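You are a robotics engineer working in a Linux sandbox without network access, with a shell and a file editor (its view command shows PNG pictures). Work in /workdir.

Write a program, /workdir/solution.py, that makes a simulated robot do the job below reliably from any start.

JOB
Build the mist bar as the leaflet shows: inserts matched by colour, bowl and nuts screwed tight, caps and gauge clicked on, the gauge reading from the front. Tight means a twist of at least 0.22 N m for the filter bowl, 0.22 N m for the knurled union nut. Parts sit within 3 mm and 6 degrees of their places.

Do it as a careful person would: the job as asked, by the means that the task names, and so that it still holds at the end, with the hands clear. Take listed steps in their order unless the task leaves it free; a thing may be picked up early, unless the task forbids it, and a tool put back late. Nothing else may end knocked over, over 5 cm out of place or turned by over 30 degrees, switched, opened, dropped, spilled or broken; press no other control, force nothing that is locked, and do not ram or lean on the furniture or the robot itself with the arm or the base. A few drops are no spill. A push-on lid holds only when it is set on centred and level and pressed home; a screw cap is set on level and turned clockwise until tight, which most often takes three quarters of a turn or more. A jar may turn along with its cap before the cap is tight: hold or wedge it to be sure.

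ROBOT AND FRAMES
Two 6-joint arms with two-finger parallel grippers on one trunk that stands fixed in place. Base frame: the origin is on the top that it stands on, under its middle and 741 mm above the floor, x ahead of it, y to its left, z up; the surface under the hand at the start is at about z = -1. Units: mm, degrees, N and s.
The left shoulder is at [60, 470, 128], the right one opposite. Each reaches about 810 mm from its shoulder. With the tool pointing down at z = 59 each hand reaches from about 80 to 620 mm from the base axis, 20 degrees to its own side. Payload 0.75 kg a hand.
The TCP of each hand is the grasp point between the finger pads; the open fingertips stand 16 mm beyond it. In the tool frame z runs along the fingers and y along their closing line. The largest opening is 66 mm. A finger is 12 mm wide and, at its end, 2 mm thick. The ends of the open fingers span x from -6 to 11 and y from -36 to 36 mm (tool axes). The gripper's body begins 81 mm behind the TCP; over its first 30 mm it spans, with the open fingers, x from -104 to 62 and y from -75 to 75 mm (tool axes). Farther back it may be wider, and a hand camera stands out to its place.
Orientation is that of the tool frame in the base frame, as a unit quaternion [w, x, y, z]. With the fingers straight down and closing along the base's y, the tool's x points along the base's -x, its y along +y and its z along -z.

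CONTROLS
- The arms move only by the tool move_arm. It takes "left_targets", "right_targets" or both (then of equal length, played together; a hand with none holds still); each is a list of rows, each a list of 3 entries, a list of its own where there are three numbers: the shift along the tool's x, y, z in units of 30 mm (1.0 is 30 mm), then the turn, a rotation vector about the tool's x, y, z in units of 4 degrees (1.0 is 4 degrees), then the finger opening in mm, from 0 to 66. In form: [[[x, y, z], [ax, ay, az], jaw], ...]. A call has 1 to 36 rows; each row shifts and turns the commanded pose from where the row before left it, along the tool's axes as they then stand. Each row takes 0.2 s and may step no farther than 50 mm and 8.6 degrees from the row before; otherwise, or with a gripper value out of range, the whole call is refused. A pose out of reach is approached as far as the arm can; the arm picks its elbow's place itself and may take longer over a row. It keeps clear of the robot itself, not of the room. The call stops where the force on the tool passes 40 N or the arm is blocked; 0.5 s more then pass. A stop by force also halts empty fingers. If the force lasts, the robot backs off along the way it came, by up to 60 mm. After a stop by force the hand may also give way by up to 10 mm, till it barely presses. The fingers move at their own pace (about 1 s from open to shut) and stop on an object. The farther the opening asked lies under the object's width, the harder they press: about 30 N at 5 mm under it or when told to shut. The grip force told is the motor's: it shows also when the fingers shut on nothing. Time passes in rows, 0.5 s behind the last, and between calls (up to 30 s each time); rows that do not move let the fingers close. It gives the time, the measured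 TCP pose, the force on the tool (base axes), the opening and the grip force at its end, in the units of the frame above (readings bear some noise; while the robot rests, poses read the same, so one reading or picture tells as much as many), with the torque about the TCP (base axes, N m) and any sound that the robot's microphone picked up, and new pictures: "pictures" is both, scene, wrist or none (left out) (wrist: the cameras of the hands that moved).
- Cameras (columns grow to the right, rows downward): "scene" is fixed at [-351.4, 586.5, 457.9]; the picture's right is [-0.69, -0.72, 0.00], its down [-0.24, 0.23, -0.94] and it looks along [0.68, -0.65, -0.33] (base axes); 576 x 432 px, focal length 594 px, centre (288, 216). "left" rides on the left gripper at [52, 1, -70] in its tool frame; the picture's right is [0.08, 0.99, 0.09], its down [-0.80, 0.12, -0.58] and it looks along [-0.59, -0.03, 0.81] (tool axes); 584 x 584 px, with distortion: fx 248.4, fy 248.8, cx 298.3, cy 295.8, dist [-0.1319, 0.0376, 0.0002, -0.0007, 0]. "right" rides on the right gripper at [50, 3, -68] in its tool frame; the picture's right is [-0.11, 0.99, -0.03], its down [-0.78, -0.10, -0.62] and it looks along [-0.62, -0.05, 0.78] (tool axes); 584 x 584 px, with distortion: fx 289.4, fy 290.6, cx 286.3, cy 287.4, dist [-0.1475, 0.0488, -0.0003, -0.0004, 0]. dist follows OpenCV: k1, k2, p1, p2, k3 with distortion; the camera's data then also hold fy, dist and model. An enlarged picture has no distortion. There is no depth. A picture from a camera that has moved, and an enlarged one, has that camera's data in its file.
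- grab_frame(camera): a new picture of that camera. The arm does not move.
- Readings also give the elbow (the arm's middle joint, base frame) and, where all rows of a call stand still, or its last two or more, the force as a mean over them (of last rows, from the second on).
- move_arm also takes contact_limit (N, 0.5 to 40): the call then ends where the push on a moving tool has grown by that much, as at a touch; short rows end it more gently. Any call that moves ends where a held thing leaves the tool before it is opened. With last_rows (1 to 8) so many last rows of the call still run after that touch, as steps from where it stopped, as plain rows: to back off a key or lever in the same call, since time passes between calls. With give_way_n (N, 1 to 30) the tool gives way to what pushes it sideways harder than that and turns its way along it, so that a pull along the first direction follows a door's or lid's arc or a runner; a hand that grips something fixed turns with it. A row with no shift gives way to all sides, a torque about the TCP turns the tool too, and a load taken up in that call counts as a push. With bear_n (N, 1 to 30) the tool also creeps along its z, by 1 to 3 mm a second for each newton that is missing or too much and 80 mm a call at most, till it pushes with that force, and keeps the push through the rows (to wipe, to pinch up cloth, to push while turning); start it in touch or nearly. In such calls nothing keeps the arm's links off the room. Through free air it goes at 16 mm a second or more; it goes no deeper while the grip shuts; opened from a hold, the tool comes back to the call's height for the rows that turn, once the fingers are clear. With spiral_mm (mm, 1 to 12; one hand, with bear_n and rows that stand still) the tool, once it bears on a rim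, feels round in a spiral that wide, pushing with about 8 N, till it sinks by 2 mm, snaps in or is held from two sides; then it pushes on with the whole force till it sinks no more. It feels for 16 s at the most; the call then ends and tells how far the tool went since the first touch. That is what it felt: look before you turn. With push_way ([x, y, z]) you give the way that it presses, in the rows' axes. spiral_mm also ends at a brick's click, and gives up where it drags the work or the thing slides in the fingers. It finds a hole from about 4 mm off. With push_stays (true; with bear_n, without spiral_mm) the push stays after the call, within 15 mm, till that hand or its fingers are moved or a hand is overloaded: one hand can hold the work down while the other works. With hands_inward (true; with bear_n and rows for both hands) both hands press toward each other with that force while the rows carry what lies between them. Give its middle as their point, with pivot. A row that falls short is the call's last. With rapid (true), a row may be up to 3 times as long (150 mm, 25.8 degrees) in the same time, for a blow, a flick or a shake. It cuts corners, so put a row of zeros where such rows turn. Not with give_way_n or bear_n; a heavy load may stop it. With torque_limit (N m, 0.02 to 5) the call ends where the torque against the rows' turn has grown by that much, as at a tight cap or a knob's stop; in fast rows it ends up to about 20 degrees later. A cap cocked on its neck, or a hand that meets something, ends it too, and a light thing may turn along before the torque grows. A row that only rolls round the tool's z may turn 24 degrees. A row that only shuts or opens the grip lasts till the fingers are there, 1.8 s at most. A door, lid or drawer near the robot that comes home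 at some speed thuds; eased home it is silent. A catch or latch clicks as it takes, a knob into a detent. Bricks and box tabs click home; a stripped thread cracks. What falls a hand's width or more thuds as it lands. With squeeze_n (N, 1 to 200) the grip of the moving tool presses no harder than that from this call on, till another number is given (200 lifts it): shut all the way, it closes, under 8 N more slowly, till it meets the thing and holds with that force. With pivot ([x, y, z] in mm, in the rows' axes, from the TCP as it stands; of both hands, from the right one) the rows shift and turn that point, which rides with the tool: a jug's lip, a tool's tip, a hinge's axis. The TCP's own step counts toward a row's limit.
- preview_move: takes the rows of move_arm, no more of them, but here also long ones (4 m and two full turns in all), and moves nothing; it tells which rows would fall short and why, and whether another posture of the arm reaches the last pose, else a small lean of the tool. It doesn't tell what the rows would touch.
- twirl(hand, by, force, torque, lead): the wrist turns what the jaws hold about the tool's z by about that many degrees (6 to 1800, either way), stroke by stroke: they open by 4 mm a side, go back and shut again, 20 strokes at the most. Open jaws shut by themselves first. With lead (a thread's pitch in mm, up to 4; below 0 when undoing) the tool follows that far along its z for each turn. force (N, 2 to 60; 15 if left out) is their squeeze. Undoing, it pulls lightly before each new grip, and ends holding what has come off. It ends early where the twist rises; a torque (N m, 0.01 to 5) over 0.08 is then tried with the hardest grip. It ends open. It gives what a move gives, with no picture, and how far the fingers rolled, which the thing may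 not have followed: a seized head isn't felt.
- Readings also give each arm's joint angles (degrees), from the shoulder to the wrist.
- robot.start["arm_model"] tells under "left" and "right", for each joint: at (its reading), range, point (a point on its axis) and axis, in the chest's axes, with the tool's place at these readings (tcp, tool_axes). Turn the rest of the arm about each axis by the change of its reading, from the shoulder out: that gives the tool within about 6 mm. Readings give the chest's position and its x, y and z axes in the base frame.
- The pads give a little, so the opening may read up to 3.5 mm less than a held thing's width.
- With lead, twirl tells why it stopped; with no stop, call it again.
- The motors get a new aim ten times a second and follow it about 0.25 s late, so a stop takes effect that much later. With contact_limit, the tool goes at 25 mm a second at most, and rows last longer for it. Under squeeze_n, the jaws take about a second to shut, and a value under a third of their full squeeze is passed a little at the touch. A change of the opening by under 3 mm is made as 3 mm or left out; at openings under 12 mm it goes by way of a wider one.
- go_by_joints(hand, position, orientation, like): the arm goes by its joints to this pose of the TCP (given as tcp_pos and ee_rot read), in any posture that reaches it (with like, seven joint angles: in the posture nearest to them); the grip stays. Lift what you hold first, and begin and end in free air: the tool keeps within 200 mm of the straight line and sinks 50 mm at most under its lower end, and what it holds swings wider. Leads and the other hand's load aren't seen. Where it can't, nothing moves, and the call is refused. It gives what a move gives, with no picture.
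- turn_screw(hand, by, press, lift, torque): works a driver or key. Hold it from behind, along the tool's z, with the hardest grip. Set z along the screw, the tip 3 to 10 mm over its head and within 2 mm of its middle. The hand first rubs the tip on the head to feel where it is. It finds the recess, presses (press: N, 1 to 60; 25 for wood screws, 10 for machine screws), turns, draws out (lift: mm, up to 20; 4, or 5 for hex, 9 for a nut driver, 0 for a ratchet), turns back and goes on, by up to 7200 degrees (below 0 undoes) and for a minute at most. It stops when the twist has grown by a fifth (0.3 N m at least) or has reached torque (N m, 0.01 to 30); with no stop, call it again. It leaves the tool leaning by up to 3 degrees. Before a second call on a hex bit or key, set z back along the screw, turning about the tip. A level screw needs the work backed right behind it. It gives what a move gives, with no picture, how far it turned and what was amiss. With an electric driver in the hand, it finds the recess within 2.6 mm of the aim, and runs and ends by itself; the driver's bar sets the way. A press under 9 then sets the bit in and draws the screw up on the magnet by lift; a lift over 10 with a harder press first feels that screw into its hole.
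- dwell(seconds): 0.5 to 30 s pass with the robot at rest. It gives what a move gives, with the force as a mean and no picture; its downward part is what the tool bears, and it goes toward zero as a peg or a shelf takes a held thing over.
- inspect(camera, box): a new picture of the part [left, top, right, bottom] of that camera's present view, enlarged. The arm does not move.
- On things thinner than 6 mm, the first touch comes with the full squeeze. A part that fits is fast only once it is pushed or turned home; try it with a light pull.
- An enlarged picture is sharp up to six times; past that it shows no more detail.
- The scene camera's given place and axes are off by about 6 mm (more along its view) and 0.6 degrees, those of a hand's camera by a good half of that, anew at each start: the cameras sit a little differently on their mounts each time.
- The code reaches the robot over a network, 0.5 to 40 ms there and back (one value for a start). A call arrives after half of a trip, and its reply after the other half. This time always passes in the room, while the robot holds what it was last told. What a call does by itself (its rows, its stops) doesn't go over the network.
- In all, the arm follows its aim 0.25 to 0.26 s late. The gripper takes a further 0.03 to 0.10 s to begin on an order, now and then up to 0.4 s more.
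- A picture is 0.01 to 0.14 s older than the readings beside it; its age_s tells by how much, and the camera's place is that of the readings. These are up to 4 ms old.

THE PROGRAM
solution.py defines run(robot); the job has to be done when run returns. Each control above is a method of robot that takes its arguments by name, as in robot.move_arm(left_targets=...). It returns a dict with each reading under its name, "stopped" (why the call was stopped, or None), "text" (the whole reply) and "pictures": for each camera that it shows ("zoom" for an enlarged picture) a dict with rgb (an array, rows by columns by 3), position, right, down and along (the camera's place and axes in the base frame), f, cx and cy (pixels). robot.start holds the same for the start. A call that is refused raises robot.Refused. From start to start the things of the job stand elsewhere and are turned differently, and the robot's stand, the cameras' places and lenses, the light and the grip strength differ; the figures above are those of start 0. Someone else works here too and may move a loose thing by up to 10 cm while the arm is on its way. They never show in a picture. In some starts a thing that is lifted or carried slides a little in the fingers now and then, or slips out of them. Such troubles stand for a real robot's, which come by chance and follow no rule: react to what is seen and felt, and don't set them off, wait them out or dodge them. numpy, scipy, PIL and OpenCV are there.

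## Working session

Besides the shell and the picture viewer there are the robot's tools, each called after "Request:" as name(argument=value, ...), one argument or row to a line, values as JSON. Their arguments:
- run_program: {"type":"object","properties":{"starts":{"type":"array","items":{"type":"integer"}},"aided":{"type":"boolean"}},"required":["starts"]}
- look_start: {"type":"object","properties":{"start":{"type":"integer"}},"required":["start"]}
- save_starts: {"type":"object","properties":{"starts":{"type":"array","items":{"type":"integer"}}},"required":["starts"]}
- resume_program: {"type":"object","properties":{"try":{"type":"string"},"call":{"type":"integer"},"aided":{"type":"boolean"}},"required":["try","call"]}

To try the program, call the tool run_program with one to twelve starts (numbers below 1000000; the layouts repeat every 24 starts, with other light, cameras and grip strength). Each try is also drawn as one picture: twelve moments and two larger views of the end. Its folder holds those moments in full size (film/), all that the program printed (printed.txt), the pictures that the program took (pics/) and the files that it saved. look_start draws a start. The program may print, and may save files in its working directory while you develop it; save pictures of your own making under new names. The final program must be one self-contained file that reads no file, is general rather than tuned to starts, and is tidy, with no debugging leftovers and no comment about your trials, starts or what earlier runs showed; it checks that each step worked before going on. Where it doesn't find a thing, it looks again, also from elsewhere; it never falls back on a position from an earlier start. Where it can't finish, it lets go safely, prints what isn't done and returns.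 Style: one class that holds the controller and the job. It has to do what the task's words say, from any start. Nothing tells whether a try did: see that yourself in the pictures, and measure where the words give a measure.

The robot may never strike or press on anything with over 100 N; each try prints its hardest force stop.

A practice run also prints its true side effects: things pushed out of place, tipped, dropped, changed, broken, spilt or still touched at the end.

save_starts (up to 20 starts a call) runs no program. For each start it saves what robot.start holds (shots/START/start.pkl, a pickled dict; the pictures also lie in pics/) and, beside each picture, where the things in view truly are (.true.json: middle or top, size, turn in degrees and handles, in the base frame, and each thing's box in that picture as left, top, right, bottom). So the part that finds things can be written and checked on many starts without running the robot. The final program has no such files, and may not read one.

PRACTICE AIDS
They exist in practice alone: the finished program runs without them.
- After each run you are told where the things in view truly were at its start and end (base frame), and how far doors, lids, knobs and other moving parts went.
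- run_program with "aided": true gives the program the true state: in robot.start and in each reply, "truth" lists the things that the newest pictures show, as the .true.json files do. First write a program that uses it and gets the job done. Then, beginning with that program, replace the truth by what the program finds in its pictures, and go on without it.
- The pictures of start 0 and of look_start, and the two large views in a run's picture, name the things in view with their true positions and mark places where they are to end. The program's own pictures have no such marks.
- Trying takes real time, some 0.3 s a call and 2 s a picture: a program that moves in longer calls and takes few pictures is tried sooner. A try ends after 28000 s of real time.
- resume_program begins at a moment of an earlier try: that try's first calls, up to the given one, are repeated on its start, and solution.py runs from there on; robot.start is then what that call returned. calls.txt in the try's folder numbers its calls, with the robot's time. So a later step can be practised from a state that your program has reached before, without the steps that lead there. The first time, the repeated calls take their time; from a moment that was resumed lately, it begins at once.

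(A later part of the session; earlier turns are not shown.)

```bash
cd /workdir && wc -l src/* && python3 tools/sum.py 049 | head -150
```

```text
    60 src/00_head.py
    19 src/05_shapes.py
    46 src/07_bench.py
   111 src/10_math.py
    85 src/20_shape.py
   230 src/30_motion.py
   124 src/40_calib.py
   128 src/50_outline.py
   276 src/60_search.py
   202 src/70_plan.py
   415 src/80_handle.py
   154 src/90_job.py
  1850 total
== 049_start48 sea0@61 sea0@96 scr0@161 bow0@201 ins2@245 ins2@258 ins2@275 ins2@284 ins2@293 ins2@302 ins2@311 ins2@320
   61 stock 16 ['bowl 302,354,31 t93']; scale 0.999; 94 DROP seal 243,324,154; 
   94 SETBACK sea0 'the seal slipped out of the fingers'); 96 recovered []; 102 stock 1 ['seal 220,322,22 t0']; 256 DROP insert 244,-261,115; 
   256 SETBACK ins2 'the insert slipped out of the fingers'); 258 recovered []; 266 conf insert 0.54; 266 stock 1 ['insert 193,-337,24 t47']; 272 uns reach_down 0.7,-3.8,13.7; 274 uns reach_down 0.4,-5.7,26.0; 
   274 SETBACK ins2 'the fingers are held up on their way down'); 275 recovered []; 281 uns reach_down 0.3,-1.5,15.3; 283 uns reach_down -0.4,-4.1,28.4; 
   283 SETBACK ins2 'the fingers are held up on their way down'); 284 recovered []; 290 uns reach_down -0.2,-1.5,15.3; 292 uns reach_down -1.0,-4.3,27.1; 
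   292 SETBACK ins2 'the fingers are held up on their way down'); 293 recovered []; 299 uns reach_down 0.4,-1.7,14.5; 301 uns reach_down 0.1,-3.7,27.5; 
   301 SETBACK ins2 'the fingers are held up on their way down'); 302 recovered []; 308 uns reach_down -0.3,-1.9,14.2; 310 uns reach_down -0.4,-3.4,27.2; 
   310 SETBACK ins2 'the fingers are held up on their way down'); 311 recovered []; 317 uns reach_down -0.6,-0.4,16.9; 319 uns reach_down 0.0,-2.2,30.5; 
   319 SETBACK ins2 'the fingers are held up on their way down'); 320 recovered []; 326 uns reach_down -0.5,-1.9,16.6; 328 uns reach_down 0.0,-3.2,29.9; 
   328 SETBACK ins2 'the fingers are held up on their way down'); 330 END 13 465s clock 494.9
== 049_start49 sea0@74x3 scr0@140 scr0@178x3 bow0@271 ins2@312 ins2@324x4 ins3@418 ins4@451 ris2@483 ris3@525x2 ris4@582 nut2@611 nut2@620 nut2@629 nut3@679 nut4@733 cap2@780 cap2@792x2 cap3@860x2 cap4@917 gau1@946 gau1@960 gau1@1094
   63 conf cap 0.63; 65 conf cap 0.64; 68 conf cap 0.35; 72 conf cap 0.35; 74 stock 16 missing ['cap'] ['bowl 404,-400,29 t92']; scale 1.056; 168 DROP screen 449,-127,152; 
   168 SETBACK scr0 'the screen slipped out of the fingers'); 174 fitted scr 0.29 d0.0,0.0,0.0 r0.0,0.0 #23 NO; 176 fitted scr 0.24 d0.0,0.0,0.0 r0.0,0.0 #27 NO; 178 recovered ['seal']; 188 stock 2 missing ['cap'] ['screen 561,-185,7 t90']; 190 locate scr 0.32 d-1.3,-0.1,-0.8 r0.0,4.3 #0; 193 uns reach_down -4.2,-1.3,-25.8; 200 grip scr 0.42 d2.6,1.8,10.6 r0.0,-3.0 #2; 211 locate scr 0.44 d7.4,2.2,-0.1 r-0.0,0.7 #0; 322 DROP insert 448,338,155; 
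   322 SETBACK ins2 'the insert slipped out of the fingers'); 324 recovered []; 332 conf cap 0.62; 332 stock 2 ['insert 416,326,15 t91', 'cap 380,291,15 t0']; 356 locate ins 0.43 d1.6,-0.2,-1.6 r-0.1,4.1 #0; 366 grip ins 0.45 d-1.7,0.2,2.9 r0.2,-3.6 #0; 507 uns pass_onto 1.4,-0.5,2.9; 620 DROP nut 318,237,197; 
   620 SETBACK nut2 'the nut slipped out of the fingers'); 620 recovered ['insert', 'riser']; 626 stock 1 ['nut 321,236,15 t0']; 628 locate nut 0.04 d0.0,0.0,0.0 r0.0,0.0 #0 NO; 
   628 SETBACK nut2 "the nut isn't where it was seen"); 629 recovered ['insert', 'riser']; 635 stock 1 ['nut 276,299,14 t0']; 718 fitted nut 0.36 d2.0,-0.5,-7.9 r-0.1,0.7 #0; 780 fitted nut 0.36 d1.4,-0.2,-3.2 r0.6,0.6 #0; 792 None thud; 792 DROP cap 366,226,195; 
   792 SETBACK cap2 'the cap slipped out of the fingers'); 792 recovered ['insert', 'riser', 'nut']; 798 stock 1 ['cap 361,237,16 t0']; 856 snap; 913 snap; 941 snap; 958 DROP gauge 372,-158,163; 
   958 SETBACK gau1 'the gauge slipped out of the fingers'); 960 recovered []; 968 conf gauge 0.41; 994 conf gauge 0.40; 1002 conf gauge 0.42; 1052 conf gauge 0.43; 1060 conf gauge 0.41; 
   1094 SETBACK gau1 "a gauge isn't found"); 1094 recovered []; 1102 conf gauge 0.42; 1130 conf gauge 0.44; 1138 conf gauge 0.44; 1182 conf gauge 0.37; 1190 conf gauge 0.41; 1224 conf gauge 0.34; 
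   1224 SETBACK gau1 "a gauge isn't found"); 1225 END 1 1812s clock 1883.6
== 049_start51 sea0@61 sea0@102 scr0@162 bow0@200 ins2@232 ins2@248 ins2@280 ins2@288 ins2@296 ins2@304 ins2@312 ins2@320
   61 stock 16 ['bowl 310,268,24 t93', 'riser 249,-145,-1 t96']; scale 1.036; 100 DROP seal 237,290,148; 
   100 SETBACK sea0 'the seal slipped out of the fingers'); 102 recovered []; 108 stock 1 ['seal 210,288,12 t0']; 110 locate sea 0.67 d-0.3,0.6,-3.0 r8.4,4.2 #1; 123 grip sea 0.68 d-1.8,0.4,0.9 r0.3,4.4 #0; 246 DROP insert 378,-313,160; 
   246 SETBACK ins2 'the insert slipped out of the fingers'); 248 recovered []; 272 stock 1 ['insert 240,-475,1 t74']; 274 locate ins 0.42 d0.1,-0.8,-2.3 r-0.1,3.3 #0; 277 uns reach_down 0.9,3.1,25.0; 279 uns reach_down -0.1,4.6,37.2; 
   279 SETBACK ins2 'the fingers are held up on their way down'); 280 recovered []; 282 locate ins 0.42 d-0.8,-0.1,0.6 r-0.0,-3.8 #0; 285 uns reach_down 1.4,0.6,23.8; 287 uns reach_down 3.3,1.5,34.6; 
   287 SETBACK ins2 'the fingers are held up on their way down'); 288 recovered []; 293 uns reach_down 0.2,1.5,24.8; 295 uns reach_down 0.7,1.4,37.0; 
   295 SETBACK ins2 'the fingers are held up on their way down'); 296 recovered []; 301 uns reach_down 1.2,-1.1,24.7; 303 uns reach_down 2.0,-1.8,36.3; 
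   303 SETBACK ins2 'the fingers are held up on their way down'); 304 recovered []; 309 uns reach_down 1.6,-0.2,22.4; 311 uns reach_down 1.7,0.4,33.9; 
   311 SETBACK ins2 'the fingers are held up on their way down'); 312 recovered []; 317 uns reach_down 1.2,-0.6,23.4; 319 uns reach_down 0.3,0.4,35.0; 
   319 SETBACK ins2 'the fingers are held up on their way down'); 320 recovered []; 325 uns reach_down -0.6,-1.3,25.7; 327 uns reach_down 0.9,-0.2,37.0; 
   327 SETBACK ins2 'the fingers are held up on their way down'); 329 END 13 535s clock 561.1
== 049_start52 sea0@63 scr0@119 scr0@132 scr0@137 scr0@142 scr0@147 scr0@152 scr0@157 scr0@168 bow0@217 ins2@261 ins2@273 ins2@291 ins2@301 ins2@311 ins2@321 ins2@331 ins2@341
   63 conf cap 0.65; 63 stock 16 []; scale 1.068; 128 DROP screen 325,93,147; 
   128 SETBACK scr0 'the screen slipped out of the fingers'); 132 fitted scr 0.40 d2.1,1.4,6.5 r-3.6,-10.9 #1; 132 recovered ['seal']; 134 locate scr 0.23 d0.0,0.0,0.0 r0.0,0.0 #0 NO; 
   134 SETBACK scr0 "the screen isn't where it was seen"); 137 fitted scr 0.40 d2.2,1.2,6.3 r-3.0,-10.2 #1; 137 recovered ['seal']; 139 locate scr 0.22 d0.0,0.0,0.0 r0.0,0.0 #0 NO; 
   139 SETBACK scr0 "the screen isn't where it was seen"); 142 fitted scr 0.40 d2.4,1.2,6.3 r-2.7,-10.2 #2; 142 recovered ['seal']; 144 locate scr 0.22 d0.0,0.0,0.0 r0.0,0.0 #0 NO; 
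   144 SETBACK scr0 "the screen isn't where it was seen"); 147 fitted scr 0.41 d2.4,1.2,5.9 r-2.9,-10.0 #2; 147 recovered ['seal']; 149 locate scr 0.26 d0.0,0.0,0.0 r0.0,0.0 #0 NO; 
   149 SETBACK scr0 "the screen isn't where it was seen"); 152 fitted scr 0.40 d2.4,0.6,6.3 r-1.9,-10.3 #1; 152 recovered ['seal']; 154 locate scr 0.25 d0.0,0.0,0.0 r0.0,0.0 #0 NO; 
   154 SETBACK scr0 "the screen isn't where it was seen"); 157 fitted scr 0.42 d1.9,1.6,6.5 r-3.6,-11.0 #1; 157 recovered ['seal']; 159 locate scr 0.26 d0.0,0.0,0.0 r0.0,0.0 #0 NO; 
   159 SETBACK scr0 "the screen isn't where it was seen"); 166 fitted scr 0.27 d0.0,0.0,0.0 r0.0,0.0 #27 NO; 168 recovered ['seal']; 174 stock 1 ['screen 392,76,28 t0']; 271 DROP insert 248,-307,124; 
   271 SETBACK ins2 'the insert slipped out of the fingers'); 273 recovered []; 281 conf insert 0.52; 281 stock 1 ['insert 240,-441,9 t108']; 290 uns reach_down 0.5,0.4,5.1; 
   290 SETBACK ins2 'the fingers are held up on their way down'); 291 recovered []; 300 uns reach_down 0.2,0.2,5.3; 
   300 SETBACK ins2 'the fingers are held up on their way down'); 301 recovered []; 310 uns reach_down -0.6,0.2,5.9; 
   310 SETBACK ins2 'the fingers are held up on their way down'); 311 recovered []; 320 uns reach_down 0.3,-0.2,5.4; 
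   320 SETBACK ins2 'the fingers are held up on their way down'); 321 recovered []; 330 uns reach_down -0.2,-0.3,5.3; 
   330 SETBACK ins2 'the fingers are held up on their way down'); 331 recovered []; 340 uns reach_down 0.2,0.0,5.5; 
   340 SETBACK ins2 'the fingers are held up on their way down'); 341 recovered []; 350 uns reach_down -0.2,-0.2,5.9; 
   350 SETBACK ins2 'the fingers are held up on their way down'); 350 END 13 634s clock 615.0
== 049_start56 sea0@65x3 scr0@137 bow0@179 bow0@182 bow0@201 ins2@269 ins3@306 ins4@344 ris2@370 ris2@396x3 ris3@477 ris4@512 nut2@548 nut3@592 nut4@630 cap2@684 cap2@695 cap2@712x2 cap3@769 cap4@805x2 gau1@845 gau1@858
   63 conf cap 0.65; 65 conf cap 0.68; 65 stock 16 ['bowl 429,418,22 t93']; scale 1.024; 68 locate bow 0.62 d-1.4,0.3,3.5 r-0.1,0.7 #0; 181 locate bow 0.02 d0.0,0.0,0.0 r0.0,0.0 #0 NO; 
   181 SETBACK bow0 "the bowl isn't where it was seen"); 182 recovered ['seal', 'screen']; 188 stock 1 ['bowl 500,222,26 t0']; 201 None thud; 201 DROP bowl 481,238,256; 
   201 SETBACK bow0 'the bowl slipped out of the fingers'); 201 recovered ['seal', 'screen']; 207 stock 1 ['bowl 442,234,24 t80']; 386 DROP riser 261,10,144; 
   386 SETBACK ris2 'the riser slipped out of the fingers'); 390 neck por 0.29 d0.2,-0.6,0.6 r0.0,0.0; 390 fitted ris 0.17 d0.0,0.0,0.0 r0.0,0.0 #0 NO; 392 neck por 0.26 d0.4,-0.0,0.4 r0.0,0.0; 392 fitted ris 0.29 d0.0,0.0,0.0 r0.0,0.0 #17 NO; 394 neck por 0.27 d0.3,-0.5,0.1 r0.0,0.0; 394 fitted ris 0.11 d0.0,0.0,0.0 r0.0,0.0 #0 NO; 396 recovered ['insert']; 402 stock 1 ['riser 402,46,5 t93']; 414 grip ris 0.48 d1.1,-1.2,-3.2 r-0.0,0.5 #2; 561 neck por 0.29 d-0.5,0.2,0.0 r0.0,0.0; 592 fitted nut 0.30 d0.6,-0.5,-4.9 r1.4,-1.9 #0; 693 DROP cap 230,-254,167; 
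   693 SETBACK cap2 'the cap slipped out of the fingers'); 695 recovered ['insert', 'riser', 'nut']; 701 stock 1 ['cap 218,-285,16 t0']; 710 DROP cap 223,-266,159; 
   710 SETBACK cap2 'the cap slipped out of the fingers'); 712 recovered ['insert', 'riser', 'nut']; 718 stock 1 ['cap 202,-278,16 t0']; 765 snap; 800 snap; 841 snap; 858 DROP gauge 368,196,194; 
   858 SETBACK gau1 'the gauge slipped out of the fingers'); 858 recovered []; 864 stock 1 ['gauge 378,204,33 t0']; 896 snap; 903 END 0 1203s clock 1269.2
== 049_start62 sea0@67 sea0@82 sea0@178
   64 conf seal 0.68; 67 conf cap 0.62; 67 stock 16 ['bowl 342,419,27 t80']; scale 1.044; 80 DROP bowl 329,410,107; 
   80 SETBACK sea0 'the bowl slipped out of the fingers'); 82 None thud, thud; 82 recovered []; 
   178 SETBACK sea0 "a bowl isn't found"); 178 recovered []; 
   274 SETBACK sea0 "a bowl isn't found"); 275 END 16 456s clock 489.2
== 049_start64 sea0@63 scr0@118 scr0@129 bow0@177 ins2@214 ins2@226x2 ins3@289 ins4@325 ris2@358 ris3@391 ris4@423 nut2@451 nut2@463 nut3@510 nut4@543 nut4@551 cap2@596 cap2@607x2 cap3@660 cap4@691x2 gau1@737 gau1@750x2
   63 conf cap 0.62; 63 stock 16 []; scale 0.934; 127 DROP screen 379,54,147; 
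   127 SETBACK scr0 'the screen slipped out of the fingers'); 129 recovered ['seal']; 135 stock 1 ['screen 384,52,22 t0']; 145 uns reach_down 1.5,-1.7,3.3; 179 locate bow 0.57 d-2.7,1.4,1.3 r0.3,-0.1 #0; 224 DROP insert 219,-179,120; 
   224 SETBACK ins2 'the insert slipped out of the fingers'); 226 recovered []; 232 stock 1 ['insert 217,-188,11 t109']; 431 grip ris 0.48 d-0.4,0.3,2.8 r0.2,0.1 #0; 461 DROP nut 295,-231,155; 
   461 SETBACK nut2 'the nut slipped out of the fingers'); 463 recovered ['insert', 'riser']; 469 stock 1 ['nut 291,-249,11 t0']; 
   549 SETBACK nut4 "the nut isn't felt between the fingers"); 551 recovered ['insert', 'riser']; 557 stock 1 ['nut 287,-219,12 t0']; 605 DROP cap 239,-184,154; 
   605 SETBACK cap2 'the cap slipped out of the fingers'); 607 recovered ['insert', 'riser', 'nut']; 613 stock 1 ['cap 238,-202,12 t0']; 656 snap; 671 neck por 0.29 d1.3,-0.2,-0.3 r0.0,0.0; 686 snap; 733 snap; 750 DROP gauge 229,237,199; 
   750 SETBACK gau1 'the gauge slipped out of the fingers'); 750 recovered []; 756 stock 1 ['gauge 222,243,11 t0']; 781 uns pass_onto -1.4,0.3,-0.6; 802 snap; 808 END 0 1059s clock 1098.2
== 049_start65 sea0@61x4 scr0@145 bow0@179 bow0@189 ins2@269x2 ins3@316 ins4@349 ris2@381 ris2@406x2 ris3@469 ris4@497 nut2@526 nut3@582 nut4@629 cap2@670 cap2@681 cap2@718x2 cap3@773 cap4@809x3 gau1@858 gau1@871
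   61 stock 16 ['bowl 304,354,31 t93']; scale 1.070; 189 DROP bowl 360,206,192; 
   189 SETBACK bow0 'the bowl slipped out of the fingers'); 189 recovered ['seal', 'screen']; 197 conf bowl 0.62; 197 stock 1 ['bowl 444,74,21 t93']; 396 DROP riser 248,13,154; 
   396 SETBACK ris2 'the riser slipped out of the fingers'); 400 neck por 0.29 d-0.3,0.5,-0.0 r0.0,0.0; 402 neck por 0.27 d0.2,0.0,0.1 r0.0,0.0; 402 fitted ris 0.17 d0.0,0.0,0.0 r0.0,0.0 #0 NO; 404 neck por 0.28 d-0.3,-0.7,-0.5 r0.0,0.0; 404 fitted ris 0.16 d0.0,0.0,0.0 r0.0,0.0 #0 NO; 406 recovered ['insert']; 412 stock 1 ['riser 328,40,4 t89']; 679 DROP cap 240,-222,158; 
   679 SETBACK cap2 'the cap slipped out of the fingers'); 681 recovered ['insert', 'riser', 'nut']; 687 stock 1 ['cap 256,-241,15 t91']; 716 DROP cap 398,-189,105; 
   716 SETBACK cap2 'the cap slipped out of the fingers'); 718 recovered ['insert', 'riser', 'nut']; 724 stock 1 ['cap 406,-301,7 t0']; 769 snap; 804 snap; 854 snap; 871 DROP gauge 282,231,188; 
   871 SETBACK gau1 'the gauge slipped out of the fingers'); 871 recovered []; 877 stock 1 ['gauge 278,233,34 t0']; 906 snap; 913 END 0 1159s clock 1196.8
```

```bash
cd /workdir && cat src/80_handle*
```

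```text
    # ------------------------------------------------------------------ close looks

    def look(self, arm, things, margin):
        """An enlarged picture of things, with some room around them."""
        angles = np.arange(8) * np.pi / 4
        view = self.snap(arm, np.vstack([
            carried(thing.pose, circle(self.radius(thing) + margin, level, angles)) for thing in things
            for level in (SHAPES[thing.kind][0][1] * self.scale - margin, self.height(thing) + margin)]))
        if arm.load and arm.load is not things[0]:
            view.held = [Record(kind=arm.load.kind, pose=view.tool @ arm.grip)]
        return view

    def neighbours(self, thing):
        """What stands near enough to hide some of a thing."""
        return [other for other in self.placed()
                if other is not thing and np.linalg.norm(other.pose[:2, 3] - thing.pose[:2, 3]) < 80]

    @staticmethod
    def sure(part):
        """The score from which a part counts as seen on the bar or in the hand, where a dark nut shows poorly."""
        return SURE - (0.1 if part.kind == "nut" else 0.02)

    def forget(self, part):
        """Forget a part's place, so that it is looked for again."""
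        self.misses.append((part.kind, self.middle(part)))
        part.pose = None

    def lose(self, part, why):
        self.forget(part)
        raise RuntimeError(f"the {part.kind} {why}")

    def lose_load(self, arm):
        part, arm.load = arm.load, None
        part.pose = self.tool(arm) @ arm.grip
        self.lose(part, "slipped out of the fingers")

    def colours(self, view, thing, points):
        """The colours at those of a thing's points that a view shows, and which these are."""
        points = carried(thing.pose, points * self.scale)
        seen = self.in_sight(view, points, [thing])
        column, row = project(view, points[seen]).round().astype(int).T
        return view.rgb[row, column].astype(float), seen

    def read_needle(self, view, gauge):
        """Turn a gauge's pose so that its x runs along the red needle. Returns whether the needle shows."""
        angles, radii = np.arange(360) * DEG, np.linspace(5, 12, 15)
        colours, seen = self.colours(view, gauge, circle(radii, 38, angles[:, None]).reshape(-1, 3))
        redness = np.zeros(len(seen))
        redness[seen] = colours[:, 0] - colours[:, 1]
        redness[seen] -= np.median(redness[seen]) if seen.any() else 0
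        redness = redness.reshape(len(angles), -1).mean(1)
        if redness.max() < 12:
            return False
        weights = np.maximum(0, redness - redness.max() / 2) * (np.abs(wrapped(angles - angles[redness.argmax()])) < 0.4)
        gauge.pose = gauge.pose @ frame(about_z(np.angle(weights @ np.exp(1j * angles))))
        return True

    def leaning(self, part):
        """Trials for a part that may lean on something, to any side."""
        middle, freedom = frame(part.pose[:3, :3], self.middle(part)), freedoms((4, 4, 4), (0.1, 0.1, 0), axes=part.pose)
        return [(middle @ frame(turn(tilt)) @ inverse(middle) @ part.pose, freedom, 10, 0.14)
                for tilt in circle(18 * DEG, 0, np.arange(6) * np.pi / 3)]

    def locate(self, arm, part):
        """Measure a loose part from close by, trying it both ways round."""
        middle, flipped = frame(origin=self.middle(part)), part.pose @ frame(about_y(np.pi), UP * self.height(part))
        if abs(part.pose[2, 2]) < 0.1:
            flipped = middle @ frame(about_z(np.pi)) @ inverse(middle) @ part.pose
        freedom = self.resting_freedom(part, (5, 5, 2), 0.12, 0.01)
        trials = [(part.pose, freedom, 10, 0), (flipped, freedom, 10, 0.03)][:1 if part.kind in ("seal", "screen") else 2]
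        if not self.refit(part, self.look(arm, [part], 14), trials + self.leaning(part), SURE):
            self.lose(part, "isn't where it was seen")

    def refit(self, part, view, trials, least):
        """Fit a part to a view in several trials, each a pose to start from, a freedom, a reach and a handicap by which
        it has to beat the others. The far-fetched ones are left out if an early one is good. Returns whether it shows."""
        best, hiding = least, self.neighbours(part)
        for pose, freedom, reach, handicap in trials:
            if handicap > 0.1 and best > least + 0.12:
                break
            guess = Record(kind=part.kind, pose=pose)
            worth = self.fit([guess], [view], freedom, (reach, min(reach, 3.5), 1.3), hiding) - handicap
            if worth > best:
                best, part.pose = worth, guess.pose
        if part.kind == "gauge":
            self.read_needle(view, part)
        return best > least

    def measure_grip(self, arm, doubt=0.15):
        """Measure how the held part sits between the fingers, where it may have slid or swung."""
        part = arm.load
        part.pose = self.tool(arm) @ arm.grip
        view = self.look(arm, [part], 9)
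        freedom = freedoms((1.5, 0.7, 1.5), (1.5 * DEG, 4 * DEG, 0), axes=view.tool)
        pinch = view.tool @ frame(origin=PINCH)
        trials = [(part.pose, size * freedom, max(1.2, 4 * size), handicap)
                  for size, handicap in ((doubt, 0), (1.2, 0.04), (3, 0.08))]
        trials += [(pinch @ frame(about_y(swung * DEG), UP * slid) @ inverse(pinch) @ part.pose, 2 * freedom, 8, 0.12)
                   for slid, swung in product((0, 7), (0, 20, -20, 45, -45))]
        if not self.refit(part, view, trials, self.sure(part)):
            if self.opening(arm) < max(1.5, self.width(part) - 6):
                self.lose_load(arm)
            raise RuntimeError(f"the {part.kind} can't be made out between the fingers")
        before, arm.grip = arm.grip, inverse(view.tool) @ part.pose
        if angle_between(arm.grip[:3, 2], before[:3, 2]) > 11 * DEG:
            raise RuntimeError(f"the {part.kind} has swung between the fingers")

    def measure_neck(self, arm, neck, *more):
        """Measure a neck together with what is on it. Returns the view, which notes whether they showed."""
        stack = [neck, *neck.parts, *more]
        view, guesses = self.look(arm, stack, 8), [Record(kind=thing.kind, pose=thing.pose) for thing in stack]
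        view.shows_neck = self.fit(guesses, [view], freedoms((1.5, 1.5, 0.5)), (5, 3, 1.5)) > SURE - 0.1
        for thing, guess in zip(stack, guesses) if view.shows_neck else ():
            thing.pose = guess.pose
        return view

    def fit_on_neck(self, part, neck, view):
        """Whether a view shows a part on its neck: where it is expected, or else higher, lower or askew."""
        how, freedom = HANDLING[part.kind], freedoms((1.5, 1.5, 3), (5 * DEG, 5 * DEG, 0))
        levels = np.arange(how.tight or how.seat, how.meets[0] + 4, 7) * self.scale
        trials = [(part.pose, freedoms((0.7, 0.7, 2), (DEG, DEG, 0)), 6, 0), (part.pose, freedom, 8, 0.08)]
        trials += [(neck.pose @ frame(turn(tilt), UP * level), freedom, 8, 0.14)
                   for tilt in [0 * UP, *circle(16 * DEG, 0, np.arange(6) * np.pi / 3)] for level in levels]
        return self.refit(part, view, trials, self.sure(part))

    def is_over(self, part, thing, distance=20):
        return np.linalg.norm(self.middle(part)[:2] - thing.pose[:2, 3]) < distance

    def in_line(self, part, neck):
        """Whether a part stands upright on its neck's axis, at least as low as where it meets it."""
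        return (self.is_over(part, neck, 3) and part.pose[2, 2] > np.cos(6 * DEG)
                and self.level(part, neck) < HANDLING[part.kind].meets[-1] + 3)

    def at_level(self, neck, level):
        return shifted(neck.pose, UP * level * self.scale)

    def level(self, part, neck):
        """The height of a part's foot over the bench, at nominal size."""
        return (part.pose[2, 3] - neck.pose[2, 3]) / self.scale

    def measure_thread(self, part, neck, view):
        """Put a threaded part at the level where it suits a view best as one body with its neck."""
        def score(level):
            pair = [Record(kind=neck.kind, pose=neck.pose), Record(kind=part.kind, pose=self.at_level(neck, level))]
            return self.fit(pair, [view], freedoms((1.5, 1.5, 0.5)), (4, 1.5), neck.parts)

        levels = np.arange(HANDLING[part.kind].tight - 3, HANDLING[part.kind].seat + 7)
        scores = np.array([score(level) for level in levels])
        part.pose = self.at_level(neck, np.average(levels, weights=np.maximum(0, scores - scores.max() + 0.04)))

    def measure_fitted(self, arm, part, neck):
        """See that a part stands on its neck, and measure its level there."""
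        how = HANDLING[part.kind]
        self.set_jaw(arm, 2 * self.radius(part) + 16)
        view = self.look(arm, [part], 14)
        if not self.fit_on_neck(part, neck, view):
            self.lose(part, "isn't on its seat")
        if how.tight and self.is_over(part, neck, 6) and self.level(part, neck) < how.seat + 7:
            self.measure_thread(part, neck, view)
        if not self.in_line(part, neck):
            raise RuntimeError(f"the {part.kind} sits askew")
        return self.level(part, neck)

    # ------------------------------------------------------------------ handling

    def press(self, arm, goal, force, depth=np.inf, beyond=3.0):
        """Lower the tool to a pose or a little beyond it, pushing harder as it meets resistance: gently at first,
        and with up to a force over the last part of the way. A click ends it. Returns the way left."""
        def above(height):
            return self.motors_for(arm, shifted(goal, UP * height))

        give = arm_jacobian(arm.shoulder, above(0), goal[:3, 3])[2] / STIFFNESS
        band, downward = self.friction(arm, above(0)), (above(-3) - above(0)) / (0.08 * DEG)
        lead = np.clip(np.clip(arm.aim - self.joints(arm), -band, band) + band * downward, -band, band)
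        push, stalls = 0.0, 0
        left = target = self.tool(arm)[2, 3] - goal[2, 3]
        for _ in range(40):
            lead += (0.1 if stalls else 0.4) * (above(left) - self.joints(arm))
            target = min(target, left - np.clip(left + 1, 0, 3))
            aim = above(target) + lead - give * push
            stopped = self.play(arm, [(arm.aim + aim) / 2, aim], free=False)
            before, left = left, self.tool(arm)[2, 3] - goal[2, 3]
            stalls = stalls + 1 if before - left < 0.8 else 0
            most = force if left < depth else min(force, GENTLE)
            held_up = stalls >= 2 and (self.push_on(arm) > most + 4 or push > most + 10)
            if stopped or self.clicked or held_up or left < -beyond or self.push_on(arm) > 36:
                break
            push += (3 if most <= GENTLE else 4.5) if stalls else -min(push, 2.0) * (before - left > 4)
        self.play(arm, np.linspace(arm.aim, self.joints(arm), 3), free=False)
        return left

    def miss(self, arm, tool):
        """How far the point between the pads is from where a tool pose has it."""
        return carried(self.tool(arm), PINCH) - carried(tool, PINCH)

    def reach_down(self, arm, tool, rise):
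        """Come down onto a tool pose from some way above it."""
        self.glide(arm, self.backed(tool, rise))
        self.settle(arm, self.backed(tool, rise), across=1.5, along=4)
        self.glide(arm, tool, 7)
        self.settle(arm, tool, PINCH, across=0.8, along=1.0, tries=5)
        if np.linalg.norm(self.miss(arm, tool)) > 5:
            raise RuntimeError("the fingers are held up on their way down")

    def close_on(self, arm, part):
        arm.jaw = 0.0
        self.play(arm, [arm.aim], free=False, squeeze_n=HANDLING[part.kind].squeeze)
        if not self.holds(arm, part):
            self.lose(part, "isn't felt between the fingers")

    def let_go(self, arm, rise):
        """Open the fingers a little and lift them off what they held."""
        if arm.load:
            arm.load.pose, arm.load = self.tool(arm) @ arm.grip, None
        if arm.jaw == 0:
            self.set_jaw(arm, max(14.0, self.opening(arm) + 9))
        self.rise(arm, rise)

    def rise(self, arm, distance):
        """Lift the tool, as far as the arm reaches."""
        tool = self.tool(arm)
        path = self.line(arm, tool, self.backed(tool, distance), 8) if distance > 3 else []
        self.follow(arm, [q for q in path if self.in_range(q, -4 * DEG)])

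    def lift_load(self, arm):
        """Lift the held part off the bench, and off whatever it is threaded on."""
        part = arm.load
        part.pose = self.tool(arm) @ arm.grip
        tops = [thing.pose[2, 3] + self.height(thing) for thing in self.placed() if self.is_over(part, thing)]
        self.rise(arm, max([45] + [top + 12 - part.pose[2, 3] for top in tops]))

    def approach(self, part, neck):
        """Bring a hand over a loose part and locate it from there. Returns the move that is to be made with it."""
        for _ in range(4):
            move, before = self.plan_move(part, neck), part.pose
            move.arm.jaw = min(66.0, self.width(part) + 30)
            self.travel(move.arm, self.backed(before @ inverse(move.grip), 55))
            self.locate(move.arm, part)
            change = inverse(before) @ part.pose
            if np.linalg.norm(change[:3, 3]) < 6 and np.linalg.norm(turn_of(change)) < 8 * DEG:
                return move
        raise RuntimeError(f"the {part.kind} doesn't keep still")

    def pick(self, part, move):
        arm, tool = move.arm, part.pose @ inverse(move.grip)
        jaws = np.minimum(66, self.width(part) + np.array([9] if part.kind == "seal" else [22, 14, 8]))
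        q, obstacles = self.motors_for(arm, tool), self.obstacles(but=part)
        rooms = np.array([self.clearance(arm, q, jaw, obstacles) for jaw in jaws])
        self.set_jaw(arm, jaws[np.argmax(rooms >= min(2.0, rooms.max()))])
        self.reach_down(arm, tool, 12 if part.kind in ("seal", "insert") else 24)
        self.close_on(arm, part)
        self.clicked = part.stuck = False
        arm.load, arm.grip = part, inverse(self.tool(arm)) @ part.pose
        arm.grip[1, 3] = move.grip[1, 3]
        self.lift_load(arm)
        self.measure_grip(arm, doubt=1)

    def carrying(self, arm, goal):
        """The tool pose that brings the held part to a pose."""
        return goal @ inverse(arm.grip)

    def set_down(self, arm, goal, measured=True):
        """Put the held part down on the bench."""
        self.travel(arm, shifted(self.carrying(arm, goal), 35 * UP))
        if measured:
            self.measure_grip(arm)
        tool = self.carrying(arm, goal)
        hover = shifted(tool, (6 if measured else 20) * UP)
        self.glide(arm, hover, 8)
        self.settle(arm, hover, arm.grip[:3, 3], across=2, along=2)
        self.press(arm, tool, GENTLE)
        self.let_go(arm, 50)

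    def over_neck(self, arm, neck, goal, level):
        """The tool pose that holds the part's foot at a nominal height on the axis of what stands on a neck."""
        guide = next((part for part in neck.parts if part.kind == "riser" and level > 90), neck).pose
        height = neck.pose[2, 3] + level * self.scale
        return self.carrying(arm, frame(goal[:3, :3], np.r_[carried(guide, UP * (height - guide[2, 3]))[:2], height]))

    def sight_neck(self, arm, neck, goal):
        """Measure a neck with the load swung aside from over it, and then line the load up with it."""
        def room(pose):
            return self.clearance(arm, self.reachable(arm, pose), self.opening(arm), obstacles, loaded=True)

        top = max(self.level(thing, neck) + self.height(thing) / self.scale for thing in [neck] + neck.parts)
        obstacles, wrist = self.obstacles(), frame(origin=-WRIST_TO_TCP * UP)
        swings = [wrist @ frame(about_y(-angle * DEG)) @ inverse(wrist) for angle in (8, 7, 6)]
        hovers = [self.over_neck(arm, neck, goal, top + lift) for lift in range(20, 110, 10)]
        hover = next((pose for pose in hovers if room(pose @ swings[0]) >= min(8, room(hovers[0]))), hovers[-1])
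        for swing in swings:
            self.travel(arm, hover @ swing)
            before, view = neck.pose, self.measure_neck(arm, neck)
            if view.shows_neck and np.linalg.norm((neck.pose - before)[:2, 3]) < 1.2:
                break
        if not view.shows_neck:
            raise RuntimeError(f"the {neck.kind} doesn't look as it should")
        for part in [part for part in neck.parts if part.kind in ("screen", "insert", "riser")][-1:]:
            freedom = freedoms((0.6, 0.6, 0.3), (DEG, DEG, 0))
            if self.fit([part], [view], freedom, (3, 1.2), self.neighbours(part)) < SURE - 0.08:
                raise RuntimeError(f"the {part.kind} doesn't show on its neck")
        self.measure_grip(arm)
        self.travel(arm, self.over_neck(arm, neck, goal, top + 13))
        self.settle(arm, self.over_neck(arm, neck, goal, top + 11), arm.grip[:3, 3], across=1.5, along=4)

    def pass_onto(self, arm, neck, goal, meet):
        """Lower the held part over the edge that it meets at some height, feeling around if it catches there.
        From the last such edge it goes on to where it is let go."""
        part = arm.load
        how = HANDLING[part.kind]
        end = RELEASE.get(part.kind, how.seat) if meet == how.meets[-1] else meet - 7
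        force, beyond = (how.push, 3.0) if end == how.seat else (GENTLE, -1.0)
        for tries, nudge in enumerate(NUDGES):
            if meet == how.meets[0] and tries in (0, 2):
                self.sight_neck(arm, neck, goal)
            hover = shifted(self.over_neck(arm, neck, goal, meet + 4), nudge)
            self.glide(arm, hover, 6)
            if meet == how.meets[0] or tries:
                self.measure_grip(arm)
            hover = shifted(self.over_neck(arm, neck, goal, meet + 3.5), nudge)
            self.settle(arm, hover, arm.grip[:3, 3], across=0.45, along=2)
            low = shifted(self.over_neck(arm, neck, goal, end), nudge)
            left = self.press(arm, low, force, meet - end - 3, beyond)
            if self.clicked or left < max(3.0, meet - end - 4) or part.kind == "seal":
                return
        raise RuntimeError(f"the {part.kind} catches on its way down")

    def press_home(self, arm, part, seat, force):
        """Press on a part's top with the fingertips."""
        how, rotation = HANDLING[part.kind], self.tool(arm)[:3, :3]
        top = seat[:3, 3] + UP * self.height(part)
        lowest = FINGERTIPS - np.array([np.clip(40 * rotation[2, 0], -3.5, 3.5), 0, 0])
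        tool = frame(rotation, top - rotation @ lowest)
        above = shifted(tool, UP * (max(0.0, part.pose[2, 3] - seat[2, 3]) + 5))
        self.glide(arm, shifted(above, 8 * UP), 8)
        self.set_jaw(arm, max(3.0, how.pad * self.scale))
        self.glide(arm, above, 5)
        self.settle(arm, above, lowest, across=0.6)
        part.pose[2, 3] = seat[2, 3] + max(0.0, self.press(arm, tool, force, beyond=5))
        self.rise(arm, 30)

    def mount(self, arm, neck, goal):
        """Set the held part on its neck, push it down and let go of it."""
        part = arm.load
        how, slides = HANDLING[part.kind], part.kind == "nut"
        for meet in how.meets:
            self.pass_onto(arm, neck, goal, meet)
        self.let_go(arm, self.height(part) - how.pinch + (3 if slides else 18))
        if slides or self.level(part, neck) < how.seat:
            part.pose[:3, 3] = self.seat_of(part, neck)[:3, 3]

    def send_home(self, arm, part, neck):
        """Look at a part on its neck, and press on it, harder each time, till it is down on its seat or has clicked."""
        how = HANDLING[part.kind]
        for force in (24, 27, 30, 32, None) if how.push > 8 else (10, 14, 18, None):
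            proud = self.measure_fitted(arm, part, neck) - how.seat
            if self.clicked or proud < (3.8 if how.tight else 2.0) and not (part.kind in CLICKING and force):
                return
            if force:
                self.press_home(arm, part, self.seat_of(part, neck), force)
        part.stuck = True
        raise RuntimeError(f"the {part.kind} doesn't go home")

    def twist_on(self, arm, part):
        """The torque about its axis with which a part resists a clockwise turn."""
        lever = (self.tool(arm)[:3, 3] - part.pose[:3, 3]) / 1000
        return self.reading[arm.name + "_wrist_torque"][2] + np.cross(lever, self.reading[arm.name + "_force"])[2]

    def holds(self, arm, part):
        return max(1.5, self.width(part) - 4.5) < self.opening(arm) < self.width(part) + 2.5

    def stroke(self, arm, part, neck, tilt, spins, drags):
        """Turn a part clockwise in short steps, and in shorter ones where it resists, till the stroke ends, the twist
        is well beyond tight or the fingers begin to slide off. Returns the last spin and the highest twist."""
        (spin, last), resists, most = spins, False, 0.0
        while most < 1.7 * TIGHT_TORQUE and spin > last + (-5 if resists else 1) * DEG:
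            step = 2 * DEG if resists else min(12 * DEG, spin - last)
            level = max(HANDLING[part.kind].tight, self.level(part, neck) - PITCH * step / (2 * np.pi))
            spin, part.pose = spin - step, self.at_level(neck, level)
            tool = self.holding(part, tilt, spin)
            stopped = self.follow(arm, [self.motors_for(arm, tool)], free=False)
            if stopped or np.linalg.norm(self.miss(arm, tool)[:2]) > 4.5 or not self.holds(arm, part):
                break
            twist = self.twist_on(arm, part) - np.median(drags)
            most = max(most, twist)
            resists = twist > (0.3 if resists else 0.5) * TIGHT_TORQUE or most > TIGHT_TORQUE
            drags += [] if resists else [self.twist_on(arm, part)]
        return spin, most

    def screw(self, arm, part, neck):
        """Turn a part that rests on its thread clockwise, stroke by stroke, till it is tight."""
        how = HANDLING[part.kind]
        part.pose = self.at_level(neck, np.clip(self.level(part, neck), how.tight, how.seat))
        top = max(thing.pose[2, 3] + self.height(thing) for thing in neck.parts + [part]) + 32
        self.rise(arm, top - self.tool(arm)[2, 3])
        arm, tilt, (first, last) = self.plan_strokes(part, arm)
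        arm.jaw, twist, drags = self.width(part) + 8, 0.0, [0.06] * 3
        self.travel(arm, self.raised(self.holding(part, tilt, first), top))
        self.reach_down(arm, self.holding(part, tilt, first), 24)
        for _ in range(int(12 * np.pi / (first - last)) + 5):
            self.close_on(arm, part)
            spin, twist = self.stroke(arm, part, neck, tilt, (first, last), drags)
            self.set_jaw(arm, self.width(part) + 8)
            if twist > 1.5 * TIGHT_TORQUE:
                break
            if np.linalg.norm(self.miss(arm, self.holding(part, tilt, spin))[:2]) > 6:
                raise RuntimeError(f"the fingers slid off the {part.kind}")
            back = [self.holding(part, tilt, spin) for spin in np.arange(first, spin, -7 * DEG)[::-1]]
            self.follow(arm, [self.motors_for(arm, tool) for tool in back])
            self.settle(arm, back[-1], PINCH, across=0.8, along=1.0, tries=4)
        self.rise(arm, 28)
        proud = min(self.level(part, neck) + 1, self.measure_fitted(arm, part, neck)) - how.tight
        self.rise(arm, top - self.tool(arm)[2, 3])
        if twist < 1.5 * TIGHT_TORQUE or proud > 3:
            raise RuntimeError(f"the {part.kind} didn't screw down tight")
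```

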